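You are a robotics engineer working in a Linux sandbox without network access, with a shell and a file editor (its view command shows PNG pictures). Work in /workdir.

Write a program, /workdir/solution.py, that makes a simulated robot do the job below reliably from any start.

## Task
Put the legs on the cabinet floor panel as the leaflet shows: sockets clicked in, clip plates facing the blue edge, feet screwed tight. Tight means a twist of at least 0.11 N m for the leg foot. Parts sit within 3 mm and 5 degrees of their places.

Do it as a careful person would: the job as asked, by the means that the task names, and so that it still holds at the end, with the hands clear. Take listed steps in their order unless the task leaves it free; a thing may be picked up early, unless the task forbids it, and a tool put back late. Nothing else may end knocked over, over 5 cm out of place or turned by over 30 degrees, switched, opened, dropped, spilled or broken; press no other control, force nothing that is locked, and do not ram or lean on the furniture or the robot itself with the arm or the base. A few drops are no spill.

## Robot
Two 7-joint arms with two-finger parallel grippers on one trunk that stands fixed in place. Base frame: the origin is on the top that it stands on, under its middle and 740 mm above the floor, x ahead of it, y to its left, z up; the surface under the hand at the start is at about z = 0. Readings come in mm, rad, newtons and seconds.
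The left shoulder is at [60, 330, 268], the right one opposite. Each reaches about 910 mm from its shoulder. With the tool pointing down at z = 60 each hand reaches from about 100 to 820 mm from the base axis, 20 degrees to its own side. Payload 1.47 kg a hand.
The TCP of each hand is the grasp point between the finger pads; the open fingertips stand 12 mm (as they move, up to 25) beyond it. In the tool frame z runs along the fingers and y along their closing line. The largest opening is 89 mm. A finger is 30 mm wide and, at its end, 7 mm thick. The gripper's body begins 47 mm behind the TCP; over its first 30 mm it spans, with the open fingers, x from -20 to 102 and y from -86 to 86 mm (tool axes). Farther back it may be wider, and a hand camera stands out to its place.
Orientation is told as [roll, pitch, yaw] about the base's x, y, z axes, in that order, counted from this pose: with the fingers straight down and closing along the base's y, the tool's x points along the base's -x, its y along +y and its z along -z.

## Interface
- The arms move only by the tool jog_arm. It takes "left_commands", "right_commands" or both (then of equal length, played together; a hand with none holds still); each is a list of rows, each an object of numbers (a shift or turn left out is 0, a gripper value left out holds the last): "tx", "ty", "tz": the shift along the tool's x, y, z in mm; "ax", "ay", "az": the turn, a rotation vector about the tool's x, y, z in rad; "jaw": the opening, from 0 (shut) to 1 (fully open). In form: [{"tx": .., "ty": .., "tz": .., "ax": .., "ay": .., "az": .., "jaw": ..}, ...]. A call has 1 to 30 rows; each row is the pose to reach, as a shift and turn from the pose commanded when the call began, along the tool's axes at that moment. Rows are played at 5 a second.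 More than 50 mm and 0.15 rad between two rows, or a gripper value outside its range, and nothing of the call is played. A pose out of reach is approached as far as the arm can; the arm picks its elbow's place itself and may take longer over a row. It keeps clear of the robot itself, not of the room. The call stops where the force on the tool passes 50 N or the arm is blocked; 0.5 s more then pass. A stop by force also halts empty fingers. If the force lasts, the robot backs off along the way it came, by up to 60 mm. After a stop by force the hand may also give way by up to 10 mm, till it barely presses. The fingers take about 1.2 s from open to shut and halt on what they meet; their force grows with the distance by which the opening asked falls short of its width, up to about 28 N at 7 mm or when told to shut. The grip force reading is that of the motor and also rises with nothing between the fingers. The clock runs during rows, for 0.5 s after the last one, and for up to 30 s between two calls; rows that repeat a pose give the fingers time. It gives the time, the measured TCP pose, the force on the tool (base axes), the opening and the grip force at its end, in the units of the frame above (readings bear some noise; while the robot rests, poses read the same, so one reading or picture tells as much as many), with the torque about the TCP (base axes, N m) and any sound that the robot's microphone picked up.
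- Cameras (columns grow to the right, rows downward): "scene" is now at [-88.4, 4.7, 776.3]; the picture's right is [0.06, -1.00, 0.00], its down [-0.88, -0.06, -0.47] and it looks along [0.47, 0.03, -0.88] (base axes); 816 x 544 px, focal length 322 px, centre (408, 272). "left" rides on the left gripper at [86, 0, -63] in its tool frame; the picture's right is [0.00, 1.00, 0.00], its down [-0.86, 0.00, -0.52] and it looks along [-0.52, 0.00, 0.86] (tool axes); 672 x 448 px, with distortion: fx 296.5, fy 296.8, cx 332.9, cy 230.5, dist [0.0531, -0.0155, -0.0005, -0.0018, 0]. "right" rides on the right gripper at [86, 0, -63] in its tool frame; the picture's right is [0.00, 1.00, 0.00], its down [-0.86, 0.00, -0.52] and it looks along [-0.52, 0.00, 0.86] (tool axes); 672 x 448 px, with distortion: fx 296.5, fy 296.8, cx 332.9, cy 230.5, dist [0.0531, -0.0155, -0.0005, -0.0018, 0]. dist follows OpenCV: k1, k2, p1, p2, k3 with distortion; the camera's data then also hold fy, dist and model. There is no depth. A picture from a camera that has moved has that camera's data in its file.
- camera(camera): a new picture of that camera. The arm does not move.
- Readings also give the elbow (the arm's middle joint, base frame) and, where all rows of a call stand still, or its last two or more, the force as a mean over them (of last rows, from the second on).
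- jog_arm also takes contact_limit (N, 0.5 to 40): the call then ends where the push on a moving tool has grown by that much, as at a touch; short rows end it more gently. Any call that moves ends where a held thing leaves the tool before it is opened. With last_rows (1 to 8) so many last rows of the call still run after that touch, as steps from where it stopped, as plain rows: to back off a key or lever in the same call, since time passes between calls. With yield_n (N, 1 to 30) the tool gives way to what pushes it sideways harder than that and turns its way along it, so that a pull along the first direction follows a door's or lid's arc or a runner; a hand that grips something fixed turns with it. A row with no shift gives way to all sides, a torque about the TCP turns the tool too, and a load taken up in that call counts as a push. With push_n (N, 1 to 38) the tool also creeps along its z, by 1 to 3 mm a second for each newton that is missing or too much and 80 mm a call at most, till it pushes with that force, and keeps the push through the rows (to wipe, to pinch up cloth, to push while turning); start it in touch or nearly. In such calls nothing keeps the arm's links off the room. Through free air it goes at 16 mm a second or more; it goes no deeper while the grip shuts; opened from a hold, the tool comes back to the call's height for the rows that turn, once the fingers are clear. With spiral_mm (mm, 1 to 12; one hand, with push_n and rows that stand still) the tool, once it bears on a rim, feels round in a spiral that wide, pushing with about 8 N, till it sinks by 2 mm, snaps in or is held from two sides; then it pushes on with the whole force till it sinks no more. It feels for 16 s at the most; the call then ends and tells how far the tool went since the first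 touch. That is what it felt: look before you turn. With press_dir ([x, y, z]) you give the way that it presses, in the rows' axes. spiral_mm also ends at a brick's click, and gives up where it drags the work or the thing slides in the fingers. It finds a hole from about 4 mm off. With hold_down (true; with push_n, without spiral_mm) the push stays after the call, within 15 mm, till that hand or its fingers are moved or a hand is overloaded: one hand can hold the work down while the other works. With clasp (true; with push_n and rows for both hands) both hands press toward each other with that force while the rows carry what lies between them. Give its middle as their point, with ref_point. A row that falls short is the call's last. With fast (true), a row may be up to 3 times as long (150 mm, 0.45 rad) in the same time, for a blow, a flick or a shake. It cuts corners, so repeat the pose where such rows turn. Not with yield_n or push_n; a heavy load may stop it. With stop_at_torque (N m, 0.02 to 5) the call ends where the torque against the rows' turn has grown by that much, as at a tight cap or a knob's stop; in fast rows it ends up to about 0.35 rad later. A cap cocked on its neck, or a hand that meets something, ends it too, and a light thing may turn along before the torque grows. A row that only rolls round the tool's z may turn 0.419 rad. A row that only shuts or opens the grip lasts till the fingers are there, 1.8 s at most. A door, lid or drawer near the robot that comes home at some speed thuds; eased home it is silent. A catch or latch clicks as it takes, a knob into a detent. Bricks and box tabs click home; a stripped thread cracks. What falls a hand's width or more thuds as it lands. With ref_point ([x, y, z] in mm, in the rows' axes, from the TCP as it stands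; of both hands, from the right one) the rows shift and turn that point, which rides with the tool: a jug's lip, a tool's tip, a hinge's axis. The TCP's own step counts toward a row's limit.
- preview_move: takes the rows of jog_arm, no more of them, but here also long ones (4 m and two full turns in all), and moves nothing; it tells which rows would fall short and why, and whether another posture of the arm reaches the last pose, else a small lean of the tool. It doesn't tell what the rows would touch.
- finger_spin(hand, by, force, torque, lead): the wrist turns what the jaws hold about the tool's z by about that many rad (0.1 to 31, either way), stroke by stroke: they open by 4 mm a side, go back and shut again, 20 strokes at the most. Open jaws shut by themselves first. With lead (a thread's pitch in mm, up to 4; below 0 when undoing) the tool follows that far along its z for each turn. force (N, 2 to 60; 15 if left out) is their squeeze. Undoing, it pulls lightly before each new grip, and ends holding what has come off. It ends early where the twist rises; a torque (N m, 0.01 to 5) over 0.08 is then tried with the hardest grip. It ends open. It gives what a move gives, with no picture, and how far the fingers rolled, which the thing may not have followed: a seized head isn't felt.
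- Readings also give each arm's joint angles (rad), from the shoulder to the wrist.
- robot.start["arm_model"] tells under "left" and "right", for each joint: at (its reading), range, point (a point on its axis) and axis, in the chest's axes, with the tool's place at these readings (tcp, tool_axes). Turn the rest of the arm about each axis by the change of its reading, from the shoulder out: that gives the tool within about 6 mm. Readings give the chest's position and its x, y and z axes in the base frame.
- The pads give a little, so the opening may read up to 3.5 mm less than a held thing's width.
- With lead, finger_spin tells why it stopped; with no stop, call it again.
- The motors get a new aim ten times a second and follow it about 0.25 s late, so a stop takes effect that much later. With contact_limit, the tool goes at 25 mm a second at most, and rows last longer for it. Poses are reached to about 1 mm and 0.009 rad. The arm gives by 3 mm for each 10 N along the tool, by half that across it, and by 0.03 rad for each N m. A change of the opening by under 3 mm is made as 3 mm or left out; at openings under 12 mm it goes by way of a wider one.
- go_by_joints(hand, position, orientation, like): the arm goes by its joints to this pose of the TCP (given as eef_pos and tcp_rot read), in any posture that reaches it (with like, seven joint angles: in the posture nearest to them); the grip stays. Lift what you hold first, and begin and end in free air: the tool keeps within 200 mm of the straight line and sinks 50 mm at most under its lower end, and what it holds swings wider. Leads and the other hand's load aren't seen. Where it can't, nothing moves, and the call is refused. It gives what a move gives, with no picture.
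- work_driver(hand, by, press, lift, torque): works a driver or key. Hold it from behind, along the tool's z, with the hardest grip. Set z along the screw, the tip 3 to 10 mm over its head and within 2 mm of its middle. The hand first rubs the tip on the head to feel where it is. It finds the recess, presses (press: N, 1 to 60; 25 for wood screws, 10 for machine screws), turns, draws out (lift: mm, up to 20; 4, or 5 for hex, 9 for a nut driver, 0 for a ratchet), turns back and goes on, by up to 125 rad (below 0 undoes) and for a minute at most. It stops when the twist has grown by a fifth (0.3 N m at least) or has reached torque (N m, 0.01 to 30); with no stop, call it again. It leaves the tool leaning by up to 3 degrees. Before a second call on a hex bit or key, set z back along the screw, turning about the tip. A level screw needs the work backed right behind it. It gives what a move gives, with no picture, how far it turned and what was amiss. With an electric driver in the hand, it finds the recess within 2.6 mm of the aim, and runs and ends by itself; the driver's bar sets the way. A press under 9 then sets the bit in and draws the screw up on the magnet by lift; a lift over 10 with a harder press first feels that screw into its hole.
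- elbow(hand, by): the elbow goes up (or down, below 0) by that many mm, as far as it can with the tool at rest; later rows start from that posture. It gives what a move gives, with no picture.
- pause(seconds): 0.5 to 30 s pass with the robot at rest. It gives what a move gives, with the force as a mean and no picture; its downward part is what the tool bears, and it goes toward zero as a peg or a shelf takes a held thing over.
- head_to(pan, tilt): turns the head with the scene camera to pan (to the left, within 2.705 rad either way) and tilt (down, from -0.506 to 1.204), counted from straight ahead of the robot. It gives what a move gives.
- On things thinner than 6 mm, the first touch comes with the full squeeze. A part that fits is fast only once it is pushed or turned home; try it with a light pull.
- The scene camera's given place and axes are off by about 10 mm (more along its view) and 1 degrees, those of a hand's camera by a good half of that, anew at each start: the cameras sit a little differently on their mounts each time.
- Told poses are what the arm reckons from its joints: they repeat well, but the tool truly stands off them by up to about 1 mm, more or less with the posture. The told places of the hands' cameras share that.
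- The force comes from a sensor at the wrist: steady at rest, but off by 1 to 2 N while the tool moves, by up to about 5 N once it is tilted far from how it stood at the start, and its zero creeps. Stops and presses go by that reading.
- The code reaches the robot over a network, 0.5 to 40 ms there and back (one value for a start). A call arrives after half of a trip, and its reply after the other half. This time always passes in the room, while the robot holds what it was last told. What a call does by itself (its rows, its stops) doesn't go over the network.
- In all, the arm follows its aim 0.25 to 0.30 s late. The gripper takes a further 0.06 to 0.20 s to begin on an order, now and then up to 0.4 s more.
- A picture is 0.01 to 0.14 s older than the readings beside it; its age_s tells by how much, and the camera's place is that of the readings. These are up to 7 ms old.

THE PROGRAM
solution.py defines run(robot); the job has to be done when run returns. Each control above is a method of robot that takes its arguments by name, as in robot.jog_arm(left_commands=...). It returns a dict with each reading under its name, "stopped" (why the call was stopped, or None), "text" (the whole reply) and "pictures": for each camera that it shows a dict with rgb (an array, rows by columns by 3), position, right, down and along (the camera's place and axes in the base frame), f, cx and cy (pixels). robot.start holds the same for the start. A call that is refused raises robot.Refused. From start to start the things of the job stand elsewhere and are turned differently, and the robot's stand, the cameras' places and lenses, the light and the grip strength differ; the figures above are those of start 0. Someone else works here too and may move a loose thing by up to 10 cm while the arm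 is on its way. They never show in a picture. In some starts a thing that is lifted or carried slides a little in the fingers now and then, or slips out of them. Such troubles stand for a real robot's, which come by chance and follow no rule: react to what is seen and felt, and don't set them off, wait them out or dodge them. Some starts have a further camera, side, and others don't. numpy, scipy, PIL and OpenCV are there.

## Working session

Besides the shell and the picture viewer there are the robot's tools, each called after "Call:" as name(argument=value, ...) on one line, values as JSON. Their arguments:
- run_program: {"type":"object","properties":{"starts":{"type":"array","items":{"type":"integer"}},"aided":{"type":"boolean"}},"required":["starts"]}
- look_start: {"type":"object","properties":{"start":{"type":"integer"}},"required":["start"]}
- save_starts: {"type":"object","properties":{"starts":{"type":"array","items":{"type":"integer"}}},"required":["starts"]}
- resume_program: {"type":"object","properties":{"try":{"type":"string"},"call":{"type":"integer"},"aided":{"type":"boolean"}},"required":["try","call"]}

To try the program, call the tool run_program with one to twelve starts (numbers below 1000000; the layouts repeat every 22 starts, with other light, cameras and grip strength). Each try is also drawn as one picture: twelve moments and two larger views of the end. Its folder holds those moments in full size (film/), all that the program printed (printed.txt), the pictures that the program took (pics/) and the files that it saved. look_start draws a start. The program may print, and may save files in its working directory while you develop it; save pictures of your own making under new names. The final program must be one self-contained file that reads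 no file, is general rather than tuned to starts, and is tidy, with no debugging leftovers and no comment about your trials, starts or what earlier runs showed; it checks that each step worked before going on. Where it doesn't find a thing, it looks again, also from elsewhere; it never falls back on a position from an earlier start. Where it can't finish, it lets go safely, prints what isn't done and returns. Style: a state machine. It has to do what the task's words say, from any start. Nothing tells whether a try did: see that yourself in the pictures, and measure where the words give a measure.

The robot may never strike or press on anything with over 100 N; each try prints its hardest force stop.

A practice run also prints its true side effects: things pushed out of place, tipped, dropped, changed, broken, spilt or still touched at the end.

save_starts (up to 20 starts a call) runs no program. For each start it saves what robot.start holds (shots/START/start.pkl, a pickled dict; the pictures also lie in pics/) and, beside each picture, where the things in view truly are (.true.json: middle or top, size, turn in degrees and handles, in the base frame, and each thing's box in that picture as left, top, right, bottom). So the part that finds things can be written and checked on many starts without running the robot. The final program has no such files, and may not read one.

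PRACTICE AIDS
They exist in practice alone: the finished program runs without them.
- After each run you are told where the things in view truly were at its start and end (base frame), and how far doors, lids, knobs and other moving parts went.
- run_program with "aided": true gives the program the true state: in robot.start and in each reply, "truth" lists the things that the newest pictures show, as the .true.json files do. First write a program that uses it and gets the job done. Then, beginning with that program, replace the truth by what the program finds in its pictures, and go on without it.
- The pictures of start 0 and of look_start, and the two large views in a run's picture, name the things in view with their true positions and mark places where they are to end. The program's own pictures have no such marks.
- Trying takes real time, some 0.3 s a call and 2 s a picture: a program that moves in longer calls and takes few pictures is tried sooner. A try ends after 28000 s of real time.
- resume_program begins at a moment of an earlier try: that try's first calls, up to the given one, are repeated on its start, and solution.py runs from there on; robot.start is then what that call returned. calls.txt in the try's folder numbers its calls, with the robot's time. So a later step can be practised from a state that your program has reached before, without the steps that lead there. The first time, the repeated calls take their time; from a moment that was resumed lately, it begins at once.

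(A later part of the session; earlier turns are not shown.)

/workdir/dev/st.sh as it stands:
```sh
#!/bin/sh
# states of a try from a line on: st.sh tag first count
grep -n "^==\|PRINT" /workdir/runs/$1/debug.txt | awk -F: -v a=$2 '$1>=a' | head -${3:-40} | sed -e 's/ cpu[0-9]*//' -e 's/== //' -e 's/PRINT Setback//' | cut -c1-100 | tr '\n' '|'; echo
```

View /workdir/view/a.png

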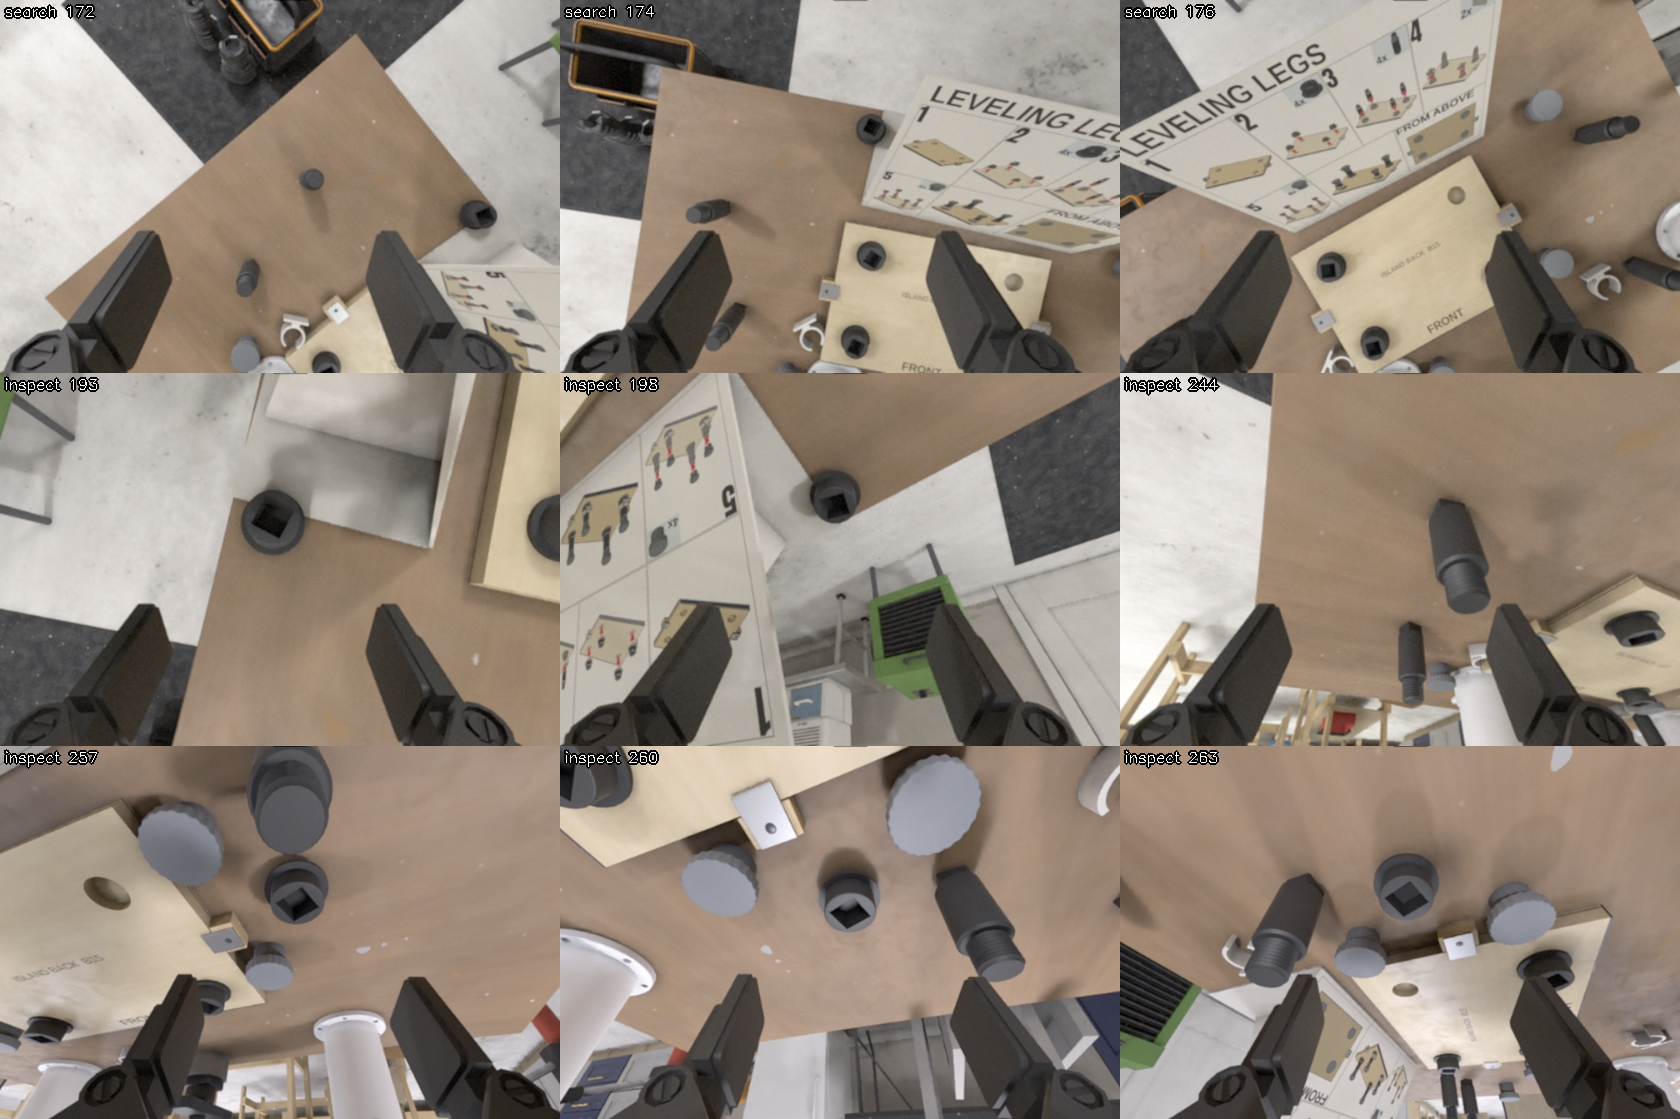

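```bash
cd /workdir/dev && sh st.sh 032_start21 380 40; grep -n "injected" ../runs/032_start21/debug.txt; grep -c "== shove" ../runs/032_start{17,19,34,21}/debug.txt; for s in 17 19 34 21 18; do grep -n -A1 "== choose" ../runs/032_start$s/debug.txt | grep -o "('[lscf]'[^)]*'t[0-9]*')" | uniq | tr '\n' ' '; echo; echo; done | cut -c1-900
```

```text
384:choose|386:pick left socket [511.5, 52.3, 52.0] hole None lean 20 room 16 op 71|403:put_down|414:choose|416:inspect|427:choose|429:pick left socket [375.2, 78.7, 51.0] hole None lean -50 room 14 op 71|442:put_down|454:choose|456:inspect|467:choose|469:pick left socket [365.8, 63.7, 18.9] hole 2 lean 0 room 17 op 60|484:aim|487:: the socket slipped out of the fingers|488:recover|493:search|516:choose|518:inspect|528:choose|530:pick left socket [309.5, 99.2, 53.7] hole None lean 20 room 16 op 71|543:put_down|555:choose|557:inspect|568:choose|570:pick left socket [373.0, 81.3, 51.2] hole None lean -60 room 14 op 71|583:put_down|594:choose|596:inspect|606:choose|608:pick left socket [367.5, 64.4, 18.5] hole 2 lean 0 room 17 op 60|621:aim|628:insert|632:click|635:let_go|641:check|645:choose|647:pick left leg [324.6, -285.0, 0.0] hole 0 lean 0 room 17 op 52|660:aim|663:PRINT injected drop leg [369.2, -65.4, 252.6]|667:: the leg slipped out of the fingers|
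195:PRINT injected drop socket [390.9, 293.8, 196.2]
663:PRINT injected drop leg [369.2, -65.4, 252.6]
../runs/032_start17/debug.txt:3
../runs/032_start19/debug.txt:2
../runs/032_start34/debug.txt:2
../runs/032_start21/debug.txt:10
('l', 347.0, 265.0, 0.9, '?', 't90') ('l', 338.0, 226.0, 0.9, 't90') ('c', 311.0, 340.0, 0.7, '?', 't24') ('f', 537.0, -326.0, 0.9, '?', 't180') ('f', 536.0, -314.0, 0.9, 't180') ('f', 376.0, 61.0, 1.0, '?', 't100') ('f', 386.0, 55.0, 0.9, 't75') 

('l', 408.0, 1.0, 0.9, '?', 't90') ('l', 434.0, -29.0, 0.9, 't90') ('f', 559.0, -232.0, 0.9, '?', 't180') ('f', 545.0, -233.0, 0.9, 't180') ('f', 376.0, 60.0, 1.0, '?', 't100') ('f', 387.0, 54.0, 0.9, 't74') 

('l', 336.0, 315.0, 0.9, 't90') ('l', 366.0, 264.0, 0.9, '?', 't90') ('l', 381.0, 227.0, 0.8, 't90') ('l', 347.0, -17.0, 1.0, '?', 't90') ('l', 347.0, -17.0, 0.8, 't90') ('l', 262.0, 135.0, 0.9, 't90') ('f', 457.0, -43.0, 0.7, '?', 't30') ('f', 454.0, -55.0, 0.8, 't36') 

('s', 602.0, 435.0, 1.0, '?', 't180') ('s', 593.0, 423.0, 1.0, 't180') ('s', 372.0, 82.0, 1.0, '?', 't107') ('s', 371.0, 82.0, 0.9, 't107') ('s', 512.0, 53.0, 0.8, 't163') ('s', 511.0, 52.0, 0.8, 't163') ('s', 372.0, 82.0, 1.0, '?', 't107') ('s', 375.0, 79.0, 0.9, 't107') ('s', 363.0, 66.0, 1.0, '?', 't18') ('s', 309.0, 99.0, 1.0, 't179') ('s', 372.0, 82.0, 1.0, '?', 't107') ('s', 373.0, 81.0, 0.9, 't107') ('s', 363.0, 66.0, 1.0, '?', 't18') 

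('s', 348.0, 195.0, 0.9, '?', 't178') ('s', 352.0, 181.0, 1.0, 't180') ('l', 232.0, -174.0, 0.8, '?', 't90') ('l', 263.0, -184.0, 0.7, 't90') 
```

```bash
cd /workdir && wc -l src/*.py && cat src/a_head.py src/b_things.py
```

```text
   153 src/a_head.py
   127 src/b_things.py
   129 src/c_view.py
   123 src/d_panel.py
   193 src/e_find.py
   149 src/f_room.py
   122 src/g_body.py
   290 src/h_arm.py
   327 src/i_plan.py
   543 src/j_job.py
  2156 total
"""Fit the levelling legs to the cabinet floor panel.

The hand cameras find the panel, calibrate themselves on it and find the loose parts. A state
machine then takes the parts in the leaflet's order (sockets, legs, clips, feet): it looks at a
part closely, picks it, measures how it lies in the fingers, sets it in by feel and checks the
result. Lengths are in mm, angles in rad, poses are 4 x 4 matrices in the base frame.
"""
from collections import Counter
from contextlib import suppress
from dataclasses import dataclass, field, replace
from functools import cache
from itertools import compress, islice

import cv2
import numpy as np
from scipy.ndimage import map_coordinates
from scipy.optimize import least_squares
from scipy.spatial import ConvexHull
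from scipy.spatial.transform import Rotation

# ------------------------------------------------------------------------------------ geometry

HANDS = ("left", "right")
UP = np.array([0.0, 0.0, 1.0])
TOOL_DOWN = np.diag([-1.0, 1.0, -1.0])
QUARTER = np.pi / 2
DEG = np.pi / 180


def rot_y(angle):
    c, s = np.cos(angle), np.sin(angle)
    return np.array([[c, 0, s], [0, 1.0, 0], [-s, 0, c]])


def rot_z(angle):
    c, s = np.cos(angle), np.sin(angle)
    return np.array([[c, -s, 0], [s, c, 0], [0, 0, 1.0]])


def turn(vector):
    return cv2.Rodrigues(np.asarray(vector, float))[0]


def turn_vector(axes):
    return Rotation.from_matrix(axes).as_rotvec()


def frame(place=(0, 0, 0), axes=np.eye(3)):
    pose = np.eye(4)
    pose[:3, :3], pose[:3, 3] = axes, place
    return pose


def inverse(pose):
    return frame(-pose[:3, :3].T @ pose[:3, 3], pose[:3, :3].T)


def apply(pose, points):
    return np.asarray(points, float) @ pose[:3, :3].T + pose[:3, 3]


def shifted(pose, offset):
    return frame(pose[:3, 3] + offset, pose[:3, :3])


def heading(vector):
    return np.arctan2(vector[1], vector[0])


def yaw_of(pose):
    return heading(pose[:3, 0])


def tilt_of(pose):
    return np.arccos(np.clip(pose[2, 2], -1, 1))


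def stands(pose):
    return tilt_of(pose) < 4 * DEG


def wrap(angle, period=2 * np.pi):
    return (angle + period / 2) % period - period / 2


def unit(vector):
    return vector / np.maximum(np.linalg.norm(vector, axis=-1, keepdims=True), 1e-9)


def flat_distance(a, b):
    return np.hypot(a[0] - b[0], a[1] - b[1])


def line(start, goal, step, angle=0.12):
    """Poses along the straight way to the goal, the start left out."""
    shift, twist = goal[:3, 3] - start[:3, 3], turn_vector(goal[:3, :3] @ start[:3, :3].T)
    count = int(max(1, np.ceil(np.linalg.norm(shift) / step), np.ceil(np.linalg.norm(twist) / angle)))
    return [frame(start[:3, 3] + shift * k, turn(twist * k) @ start[:3, :3]) for k in np.arange(1, count + 1) / count]


def row_count(start, goal):
    """About how many rows the way between two poses takes."""
    angle = np.arccos(np.clip((np.sum(start[:3, :3] * goal[:3, :3]) - 1) / 2, -1, 1))
    return max(np.linalg.norm(goal[:3, 3] - start[:3, 3]) / 46, angle / 0.14)


def row(shift, twist=(0, 0, 0)):
    """One row of jog_arm."""
    return dict(zip(("tx", "ty", "tz", "ax", "ay", "az"), map(float, (*shift, *twist))))


def circle(radius, height, count=40):
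    angles = np.linspace(0, 2 * np.pi, count, endpoint=False)
    return np.stack([radius * np.cos(angles), radius * np.sin(angles), np.full(count, height)], 1)


def rings(*profile):
    """Corners of a convex solid of revolution, given as (radius, height) pairs."""
    return np.vstack([circle(radius, height) for radius, height in profile])


def block(xs, ys, zs):
    return np.array([[x, y, z] for x in xs for y in ys for z in zs], float)


def studs(*profile):
    """A few points on each of these (radius, height) circles."""
    return np.vstack([circle(radius, height, 10) for radius, height in profile])


def ring_sectors(inner, outer, height, span, count):
    """Convex pieces of a C-shaped ring whose gap faces -x."""
    angles = np.linspace(-span, span, count + 1)
    return [np.array([[r * np.cos(a), r * np.sin(a), z] for a in pair for r in (inner, outer) for z in (0, height)])
            for pair in zip(angles, angles[1:])]


class Solid:
    """A convex obstacle."""

    def __init__(self, corners):
        self.planes = np.unique(ConvexHull(corners).equations.round(3), axis=0)
        self.low, self.high = corners.min(0), corners.max(0)

    def gaps(self, points):
        """Distances of the points from it, never told too large."""
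        gaps = np.linalg.norm(np.maximum(np.maximum(self.low - points, points - self.high), 0), axis=-1)
        near = gaps < 90
        outside = (points[near] @ self.planes[:, :3].T + self.planes[:, 3]).max(-1, initial=-np.inf)
        gaps[near] = np.where(gaps[near] > 0, np.maximum(outside, gaps[near]), outside)
        return gaps


# ---------------------------------------------------------------------------------- the things

PANEL_HALF = np.array([140.0, 200.0])
PANEL_TOP = 19.0
HOLE_RADIUS = 17.6
# Panel frame: x runs from the blue edge to the back. The two front holes come first.
HOLES = np.array([[-85.0, 140.0], [-85.0, -140.0], [85.0, 140.0], [85.0, -140.0]])
CLAMPS = [block((-half, half), (side * inner, side * 225), (0, top))
          for side in (1, -1) for half, inner, top in ((20, 200, 19), (15, 185, 24))]
LEAFLET = np.vstack([block((-96.5, 96.5), (-210, 210), (0,)), block((38, 42), (-210, 210), (265,))])


@dataclass(eq=False)
class Kind:
    """A sort of part. Its frame has the origin in the middle of its underside."""
    name: str
    count: int
    height: float
    darkness: float       # how much darker than wood it is; below 0 it is lighter
    pieces: list          # convex pieces of its shape
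    inner: np.ndarray     # points that lie just inside it
    marks: np.ndarray     # points at which it is surely dark, or surely light
    width: float          # where it is gripped
    tips: float           # height of the fingertips in the grip
    rim: float            # height of its underside where it meets the rim of its place
    seat: float           # height of its underside in its place
    slack: float          # how far above that it may stop when it is lowered
    falls: list           # its axes in the ways that it may come to lie after a fall
    lies: list            # its axes in the ways that it can be laid down, the nearest to upright first
    holds: list           # closing line, middle and width of the grips that work from any side

    def __post_init__(self):
        self.corners = np.vstack(self.pieces)
        self.solid = Solid(self.corners)

    def resting(self, axes, spot):
        """Its pose when it rests on this spot with these axes."""
        middle = axes @ UP * self.height / 2
        return frame(spot - (middle[0], middle[1], (self.corners @ axes[2]).min()), axes)


def tilts(*degrees):
    return [rot_y(angle * DEG) for angle in degrees]


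def round_holds(*profile):
    """Holds from all round on a round part, given as (width, height) pairs."""
    return [(closing, (0, 0, height), width) for width, height in profile for closing in circle(1, 0, 36)[:18]]


SOCKET = Kind("socket", 4, 35, 0.5,
              [rings((16.1, 0), (17.2, 2), (17.2, 10.5)), rings((28.6, 10.5), (28.6, 15.5)),
               rings((22.6, 15.5), (22.6, 35))],
              studs((14, 2), (26, 13), (20, 33)), studs((7, 35)), width=46, tips=18.5, rim=19, seat=8.5, slack=5,
              falls=tilts(0, 40, 75, 107, 145, 180), lies=tilts(0, 18, 107, 180), holds=round_holds((57, 13), (46, 28)))
TENON = np.vstack([block((-half + a, half - a), (-half + b, half - b), (z,))
                   for half, z in ((11.7, 0), (12.6, 1.5), (12.6, 18)) for a, b in ((0, 1), (1, 0))])
LEG = Kind("leg", 4, 105, 0.5,
           [TENON, rings((18.7, 18), (18.7, 78.5)), rings((13.4, 78.5), (13.4, 102), (12, 105))],
           studs((10, 3), (16, 22), (16, 50), (16, 76), (11, 102)), studs((14, 30), (14, 70)),
           width=38, tips=51, rim=43.5, seat=26, slack=3,
           falls=tilts(0, 65, 90, 115), lies=tilts(0, 90), holds=round_holds((38, 55), (28, 97)))
CLIP_TOP = np.vstack([circle(22, 19, 24)[np.r_[0:10, 15:24]], block((33,), np.linspace(-22, 22, 9), (19,))])
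ON_SIDE = turn((QUARTER, 0, 0))
CLIP = Kind("clip", 2, 20, -0.25,
            ring_sectors(19.9, 24.1, 20, 150 * DEG, 14)
            + [block((22, 31), (-8, 8), (0, 20)), block((30.5, 35), (-25, 25), (0, 20))],
            CLIP_TOP, CLIP_TOP, width=48, tips=13, rim=106, seat=43.5, slack=3,
            falls=tilts(0, 90, -90) + [ON_SIDE], lies=tilts(0, 90) + [ON_SIDE],
            holds=[((0, 1, 0), (0, 0, 10), 48), ((1, 0, 0), (7, 0, 10), 56),
                   (UP, (4, 20, 10), 20), (UP, (26, 0, 10), 20)])
FOOT = Kind("foot", 4, 38, 0.0, [rings((20, 0), (20, 26)), rings((27, 26), (27, 37), (26.5, 38))],
            studs((16, 3), (24, 28), (24, 37)), studs((18, 38), (8, 38)), width=53, tips=21, rim=131, seat=106, slack=14,
            falls=tilts(0, 40, 75, 107, 145, 180), lies=tilts(0, 18, 75, 100, 180), holds=round_holds((53, 32), (40, 10)))
KINDS = (SOCKET, LEG, CLIP, FOOT)


@dataclass(eq=False)
class Part:
    kind: Kind
    pose: np.ndarray
    score: float = 1.0        # how well its outline agreed with the picture
    shown: float = 1.0        # the share of its outline that the picture showed
    seen_from: float = 0.0    # distance of the camera that measured it, counted larger the less was shown
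    hole: int = None          # where it is fitted, or None while it is loose
    fast: bool = False        # a socket has clicked, a foot is tight
    done: bool = False        # it was seen to sit as it should
    doubtful: bool = False    # what it is and how it lies has yet to be found out
    tried: list = field(default_factory=list)    # tool poses from which it could not be made out or gripped

    def pieces(self):
        return [apply(self.pose, piece) for piece in self.kind.pieces]

    def middle(self):
        return apply(self.pose, UP * self.kind.height / 2)

    def was_tried(self, pose):
        return any(row_count(pose, old) < 6 for old in self.tried)

    def gaps(self, points):
        return self.kind.solid.gaps(apply(inverse(self.pose), points))


def levelled(kind, pose):
    """The pose of a nearly upright part once it stands upright."""
    middle = apply(pose, UP * kind.height / 2)
    return frame((*middle[:2], apply(pose, kind.corners)[:, 2].min()), rot_z(yaw_of(pose)))


def finger_reach(opening):
    """How far the fingertips stand beyond the TCP."""
    return np.sqrt(55.0 ** 2 - (opening / 2 - 8.9) ** 2) - 30.0


def finger_pieces(opening):
    """Convex pieces of the fingers and their links, in the tool frame."""
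    pad, tip = opening / 2, finger_reach(opening)
    elbow_y, elbow_z = 56 + 0.35 * opening, tip - 73 - 0.08 * opening
    pieces = []
    for side in (1, -1):
        pieces.append(block((-15, 15), (side * pad, side * (pad + 7)), (tip - 10, tip)))
        pieces.append(block((-16, 16), (side * pad, side * (pad + 15)), (tip - 45, tip - 9)))
        pieces.append(np.vstack([block((-17, 17), (side * pad, side * (pad + 19)), (tip - 40,)),
                                 block((-17, 17), (side * max(pad - 16, 0), side * elbow_y), (elbow_z,))]))
    return pieces
```

```bash
cd /workdir && cat src/i_plan.py
```

```text
# --------------------------------------------------------------------------- grips and places

HOVER = 100.0         # how far behind its grip the hand first looks at a part
HOVER_AT_PLACE = 75.0
PLATE_WIDTH = 50.0
STROKE_STEP = 7.5 * DEG
SHOVE = 60.0
CAMERA = np.array([86.0, 0, -63])    # in the tool frame
SIDES = np.array([0, 45, -45, 90, -90, 135, -135, 180]) * DEG
LEANS = np.array([0, 20, -20, 30, -30, 40, -40]) * DEG
SPINS = np.stack([rot_z(angle) for angle in np.arange(0, 360, 5) * DEG])
# Spots for putting a part down, in the panel's frame and from its middle outward.
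RESTS = sorted(np.vstack([block((0, -40, 35, -85), (0, -45, 45, -80, 80), (PANEL_TOP,)),
                          block((0, -80, 80), (-300, 300, -380, 380), (0,))]), key=np.linalg.norm)


@dataclass
class Grip:
    """A way of gripping a part; the pose is the tool's, in the part's frame."""
    kind: Kind
    pose: np.ndarray
    width: float
    lean: float
    drawback: float = 0.0
    opening: float = 0.0
    room: float = 0.0

    def load(self):
        """The part as it lies in the fingers."""
        return Part(self.kind, inverse(self.pose))


def backed(pose, distance):
    return pose @ frame((0, 0, -distance))


def grip_from_above(kind, closing, lean=0.0, middle=0.0, width=None):
    """The two grips that close along this heading, around a point that far from the part's axis."""
    width = width or kind.width
    tips = max(kind.tips, (17.5 if kind is SOCKET else 3.5) + 15 * abs(np.sin(lean)))
    place = rot_z(closing) @ (middle, 0, tips)
    drawback = 8 * abs(lean) + 3 * (width != kind.width) + (15 * abs(np.cos(closing)) if width == CLIP.width else 0)
    poses = [backed(frame(place, tool_axes(closing + side, lean)), finger_reach(width)) for side in (QUARTER, -QUARTER)]
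    return [Grip(kind, pose, width, lean, drawback) for pose in poses]


def grips_across(kind, leans):
    """Grips across an upright part, with which it can be set into its place."""
    closings = QUARTER + np.arange(-16, 17, 8) * DEG if kind is CLIP else np.arange(0, 180, 10) * DEG
    return [grip for closing in closings for lean in leans for grip in grip_from_above(kind, closing, lean)]


def any_grips(kind):
    """All grips on an upright part; a clip can also be taken lengthwise, or by its wall with one finger inside."""
    ways = grips_across(kind, LEANS)
    if kind is CLIP:
        ways += [grip for lean in LEANS for grip in grip_from_above(kind, 0, lean, 7, 56)]
        walls = [(0, 24, 22)] + [(side * angle * DEG, 18.6, 11) for side in (1, -1) for angle in (70, 80, 90)]
        ways += [grip for closing, middle, width in walls for grip in grip_from_above(kind, closing, 0, middle, width)]
    return ways


def grips_around(part):
    """Grips on a part that lies in any way: the fingers close level and lean as far as they can."""
    grips = []
    for closing, middle, width in part.kind.holds:
        closing = part.pose[:3, :3] @ closing
        down = unit(closing * closing[2] - UP)
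        for side in (closing, -closing) if abs(closing[2]) < 0.2 else ():
            for lean in np.arange(-60, 51, 10) * DEG:
                centre = frame(apply(part.pose, middle), np.stack([np.cross(side, down), side, down], 1) @ rot_y(-lean))
                for tips in ((0, 0, 12), (7, 0, 6), (-7, 0, 6)):
                    pose = inverse(part.pose) @ backed(centre @ frame(tips), finger_reach(width))
                    x, y, z = apply(inverse(pose), part.kind.corners).T
                    if np.abs(y[(np.abs(x) < 17) & (z < finger_reach(width) + 2)]).max(initial=0) < width / 2 + 1.5:
                        off_centre = abs(tips[0]) / 2 + abs(middle[2] - part.kind.height / 2) / 10
                        grips.append(Grip(part.kind, pose, width, lean, 5 * lean ** 2 + off_centre))
    return grips


def awkwardness(arm, pose):
    """A cost for the turn of the camera toward the arm's own shoulder."""
    return 1.5 * abs(wrap(yaw_of(pose) - heading(pose[:3, 3] - SHOULDER[arm.hand])))


def nearest_first(arms, part):
    return sorted(arms, key=lambda arm: arm.distance(part.pose))


def way_through(stops):
    return [pose for start, goal in zip(stops, stops[1:]) for pose in line(start, goal, 20)]


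def lift_way(pose):
    raised = shifted(pose, UP * 25)
    return line(pose, raised, 13) + line(raised, backed(raised, HOVER - 25), 25)


def clearing_distance(grip):
    """How far behind the grip the part still lies ahead of the open fingertips."""
    return finger_reach(grip.opening) + 10 - apply(inverse(grip.pose), grip.kind.corners)[:, 2].min()


def grip_is_free(arm, part, grip):
    """Whether there is room for the grip and the lift; the load may brush what it already lies against."""
    pose, corners = part.pose @ grip.pose, apply(part.pose, part.kind.corners)
    if arm.gaps([pose] + line(pose, backed(pose, HOVER), 20), grip.opening, [part]).min() < 1.5:
        return False
    touching = [other for other in arm.room.parts if other.gaps(corners).min() < 3]
    return arm.gaps(lift_way(pose)[1:], grip.width, touching, grip.load()).min() > 1.5


def grip_is_reached(arm, part, grip):
    """Whether the arm has a way to the grip, and away from it with its load."""
    pose = part.pose @ grip.pose
    return (arm.route(parking(arm.hand), backed(pose, HOVER), grip.opening)
            and arm.route(lift_way(pose)[-1], parking(arm.hand), grip.width, grip.load()))


def best_grip(arm, part, ways, suits=lambda grip: True):
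    """Of these grips, the one with the most room around it that the arm can make and that suits, or None."""
    if arm.distance(part.pose) > 850:
        return None
    options = []
    for width in {grip.width for grip in ways}:
        alike = [grip for grip in ways if grip.width == width]
        for slack in (14, 7):
            gaps = arm.hand_gaps([part.pose @ grip.pose for grip in alike], width + slack, [part])
            options += [replace(grip, opening=width + slack, room=min(gap, 10) + slack / 2)
                        for grip, gap in zip(alike, gaps) if gap > 1.5]
    options.sort(key=lambda grip: awkwardness(arm, part.pose @ grip.pose) + grip.drawback - grip.room
                 + 20 * part.was_tried(backed(part.pose @ grip.pose, HOVER)))
    return next((grip for grip in options if posture(arm.hand, part.pose @ grip.pose) is not None
                 and grip_is_free(arm, part, grip) and suits(grip) and grip_is_reached(arm, part, grip)), None)


def viewpoint(arm, part, offset):
    """A pose from which the arm sees the part from a new side, or None; a fitted clip is not seen from behind."""
    sides = yaw_of(part.pose) + offset + SIDES[:5 if part.kind is CLIP and part.hole is not None else None]
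    poses = []
    for distance in (140, 210):
        for lean in np.array([15, 0, 30, -20, -35]) * DEG:
            around = [backed(frame(part.middle(), tool_axes(side, lean)), distance) for side in sides]
            poses += sorted(around, key=lambda pose: awkwardness(arm, pose))
    return next((pose for pose in poses if not part.was_tried(pose)
                 and arm.room.in_sight(part.middle(), apply(pose, CAMERA))
                 and arm.gaps([pose], FULL_OPENING)[0] > FLIGHT_GAP
                 and arm.route(parking(arm.hand), pose, FULL_OPENING)), None)


def seat_pose(room, kind, hole):
    """Where a part belongs; a leg lies square with its socket and a clip's plate faces the blue edge."""
    if kind is LEG:
        return shifted(room.fitted(SOCKET, hole).pose, UP * (LEG.seat - SOCKET.seat))
    return room.hole(hole) @ frame(UP * kind.seat, rot_z(np.pi))


def best_turn(arm, load, hole):
    """The turn about its axis with which the arm can best set the load into its place, or None."""
    kind, room = load.kind, arm.room
    options = []
    for angle in {CLIP: [0.0], FOOT: np.arange(12) * 30 * DEG}.get(kind, np.arange(4) * QUARTER):
        home = seat_pose(room, kind, hole) @ frame(axes=rot_z(angle)) @ inverse(load.pose)
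        way = line(shifted(home, UP * (kind.rim - kind.seat + HOVER_AT_PLACE)), home, 30)
        gap = arm.gaps(way, kind.width + 12, room.stack(hole)).min()
        if gap > 3:
            off_panel = flat_distance(apply(home, CAMERA * (1, 1, 0)), room.panel[:3, 3])
            options.append((awkwardness(arm, home) + off_panel / 15 - min(gap, 25), angle))
    return min(options)[1] if options else None


def servers(arms, kind, hole):
    """The arms that can set a part into this place, each with its lean; upright hands if there are any."""
    for lean in (0, 30 * DEG, 40 * DEG, 20 * DEG):
        closings = np.array([90, 74, 106] if kind is CLIP else [0, 30, 60]) * DEG
        loads = [grip.load() for closing in closings for grip in grip_from_above(kind, closing, lean)]
        able = [(arm, lean) for arm in arms if any(best_turn(arm, load, hole) is not None for load in loads)]
        if able:
            return able
    return []


def direct_way(openings, parts):
    """The first way of taking one of the parts straight to a place: arm, part, grip and hole; or None."""
    for hole, arm, lean in openings:
        for part in parts:
            grip = best_grip(arm, part, grips_across(part.kind, [lean]),
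                             lambda grip: best_turn(arm, grip.load(), hole) is not None)
            if grip:
                return arm, part, grip, hole
    return None


def relay_way(arms, parts):
    """The first way of taking one of the parts at all, to put it down where it is easier to take; or None."""
    for part in parts:
        for arm in nearest_first(arms, part):
            grip = best_grip(arm, part, any_grips(part.kind))
            if grip:
                return arm, part, grip, None
    return None


def lowest_level(arm, home):
    """How low the TCP may go in setting the load into its place; with a clip, the leg may meet the palm first."""
    poses = [shifted(home, UP * rise) for rise in range(-2, 30)]
    free = arm.hand_gaps(poses, arm.opening()) > 0.5 if arm.load.kind is CLIP else [True]
    return poses[np.argmax(free)][2, 3]


def stroke_range(arm, turned, opening, hole):
    """The angles between which the hand can turn about a leg; turned(angle, rise) gives its pose."""
    def limit(step):
        angle = 0.0
        while abs(angle) < 150 * DEG and arm.gaps([turned(angle, 10), turned(angle + step, 0)], opening,
                                                  arm.room.stack(hole)).min() > 4:
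            angle += step
        return angle

    first, last = limit(STROKE_STEP), limit(-STROKE_STEP)
    first = min(first, max(90 * DEG, last + 180 * DEG))
    return first, max(last, first - 180 * DEG)


def turning_grip(arm, clip, seat):
    """The tool's pose, in a fitted clip's frame, for turning it into its seat; or None.

    The fingers take the ends of the plate from the front, or else the ring from behind."""
    for lean in np.array([0, 10, 20, 30, 40, -30, -40, -50]) * DEG:
        for side in (1, -1):
            tips = (42 - 15 * lean if lean >= 0 else 0, 0, 6 + 15 * abs(np.sin(lean)) if lean >= 0 else 11)
            grip = backed(frame(tips, tool_axes(QUARTER * (1 - side), side * lean)), finger_reach(PLATE_WIDTH))
            stops = [backed(clip @ grip, HOVER), clip @ grip, seat @ grip, backed(seat @ grip, HOVER)]
            clips = [part for part in arm.room.parts if part.kind is CLIP]
            if arm.gaps(way_through(stops), PLATE_WIDTH + 14, clips).min() > 1:
                return grip
    return None


def laid_axes(load, width, lie):
    """The load's axes when it is laid down in this way, or None if the hand would be in the way."""
    options = lie @ SPINS[:1 if load.kind is CLIP else None]
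    ups = options[:, 2] @ load.pose[:3, :3].T
    axes = options[np.argmin(ups[:, 2] + np.abs(ups[:, 1]))]
    home = load.kind.resting(axes, np.zeros(3)) @ inverse(load.pose)
    spheres = placed(home, hand_balls(width + 16))
    return axes if home[2, 2] < -0.4 and (spheres[:, 2] - spheres[:, 3]).min() > 2.5 else None


def free_rests(arm, load, width, lie):
    """Poses, on the panel or beside it, in which the arm can lay its load down in this way."""
    room, kind, axes = arm.room, load.kind, laid_axes(load, width, lie)
    space = 50 if stands(lie) else 70
    for spot in apply(room.panel, RESTS) if axes is not None else ():
        if room.beyond_rim(spot) > -60 or room.gaps(spot[None] + UP * 80)[0] < space or any(
                part.gaps(spot[None] + UP * 10)[0] < space for part in room.parts):
            continue
        rests = [kind.resting(rot_z(angle) @ axes, spot) for angle in np.arange(0, 360, 15) * DEG]
        ways = ([rest @ inverse(load.pose)] + lift_way(rest @ inverse(load.pose))
                for rest in sorted(rests, key=lambda rest: awkwardness(arm, rest @ inverse(load.pose))))
        free = (way[0] @ load.pose for way in ways if arm.gaps(way, width + 16).min() > 2
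                and arm.route(parking(arm.hand), way[-1], width, load))
        yield from islice(free, 1 if kind is not CLIP and abs(lie[2, 2]) > 0.9 else None)


def righting_way(arms, part, lies):
    """A way of taking a fallen part so that it can be laid down in the first of these lies possible; or None."""
    grips = grips_around(part)
    for lie in lies:
        laid = [(grip, laid_axes(grip.load(), grip.width, lie)) for grip in grips]
        ways = [replace(grip, drawback=grip.drawback + 10 * (axes @ grip.pose[:3, 2])[2])
                for grip, axes in laid if axes is not None]
        for arm in nearest_first(arms, part):
            grip = best_grip(arm, part, ways, lambda grip: list(islice(free_rests(arm, grip.load(), grip.width, lie), 1)))
            if grip:
                return arm, part, grip, None
    return None


def open_directions(room, part):
    """The directions in which the part can be pushed, the one that leaves it the most room first."""
    corners = apply(part.pose, part.kind.corners)
    raised = corners * (1, 1, 0) + UP * (corners[:, 2].min() + 45)
    options = []
    for direction in circle(1, 0, 24):
        gaps = room.gaps(corners + UP * 4 + direction * np.linspace(0, SHOVE, 5)[:, None, None], [part]).min(1)
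        goal = part.middle() + SHOVE * direction
        if gaps.min() > gaps[0] - 1.5 and room.beyond_rim(goal) < -60:
            space = room.gaps(raised + SHOVE * direction, [part]).min()
            options.append((space - flat_distance(goal, OPEN_SPOT) / 20, direction))
    return [direction for _, direction in sorted(options, key=lambda option: -option[0])]


def shoving_way(arms, part):
    """A way of pushing a part into the open with shut fingers: arm, part, first pose and shift; or None."""
    corners = apply(part.pose, part.kind.corners)
    heights = [height for height in (corners[:, 2].min() + 6, PANEL_TOP + 3.5) if height < corners[:, 2].max() - 10]
    for direction in open_directions(arms[0].room, part):
        behind = ((part.middle() - corners) @ direction).max() + 20
        spot, shift = (part.middle() - behind * direction)[:2], (behind + SHOVE / 2) * direction
        poses = [backed(frame((*spot, height + 15 * abs(np.sin(lean))), tool_axes(heading(direction) + side, lean)),
                        finger_reach(0)) for lean in LEANS for height in heights for side in SIDES]
        for pose in compress(poses, arms[0].hand_gaps(poses, 0) > 2):
            stops = [backed(pose, HOVER), pose, shifted(pose, shift), backed(shifted(pose, shift), HOVER)]
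            for arm in nearest_first(arms, part):
                if (arm.gaps(way_through(stops), 0, [part]).min() > 2
                        and all(arm.route(parking(arm.hand), stop, 0) for stop in stops[::3])):
                    return arm, part, pose, shift
    return None


def best_rest(arm, arms, openings):
    """The most upright pose in which the arm can put its load down, if possible to be taken on from there; or None."""
    kind = arm.load.kind
    for index, lie in enumerate(kind.lies):
        first = None
        for rest in islice(free_rests(arm, arm.load, arm.width, lie), 60):
            first = rest if first is None else first
            rolled = (Part(kind, frame(rest[:3, 3], rot_z(angle * DEG) @ rest[:3, :3])) for angle in (-12, 12))
            if (direct_way(openings, [Part(kind, levelled(kind, rest))]) if lie[2, 2] > 0.9
                    else all(righting_way(arms, part, kind.lies[:min(index, 3)]) for part in rolled)):
                return rest
        if first is not None:
            return first
    return None
```

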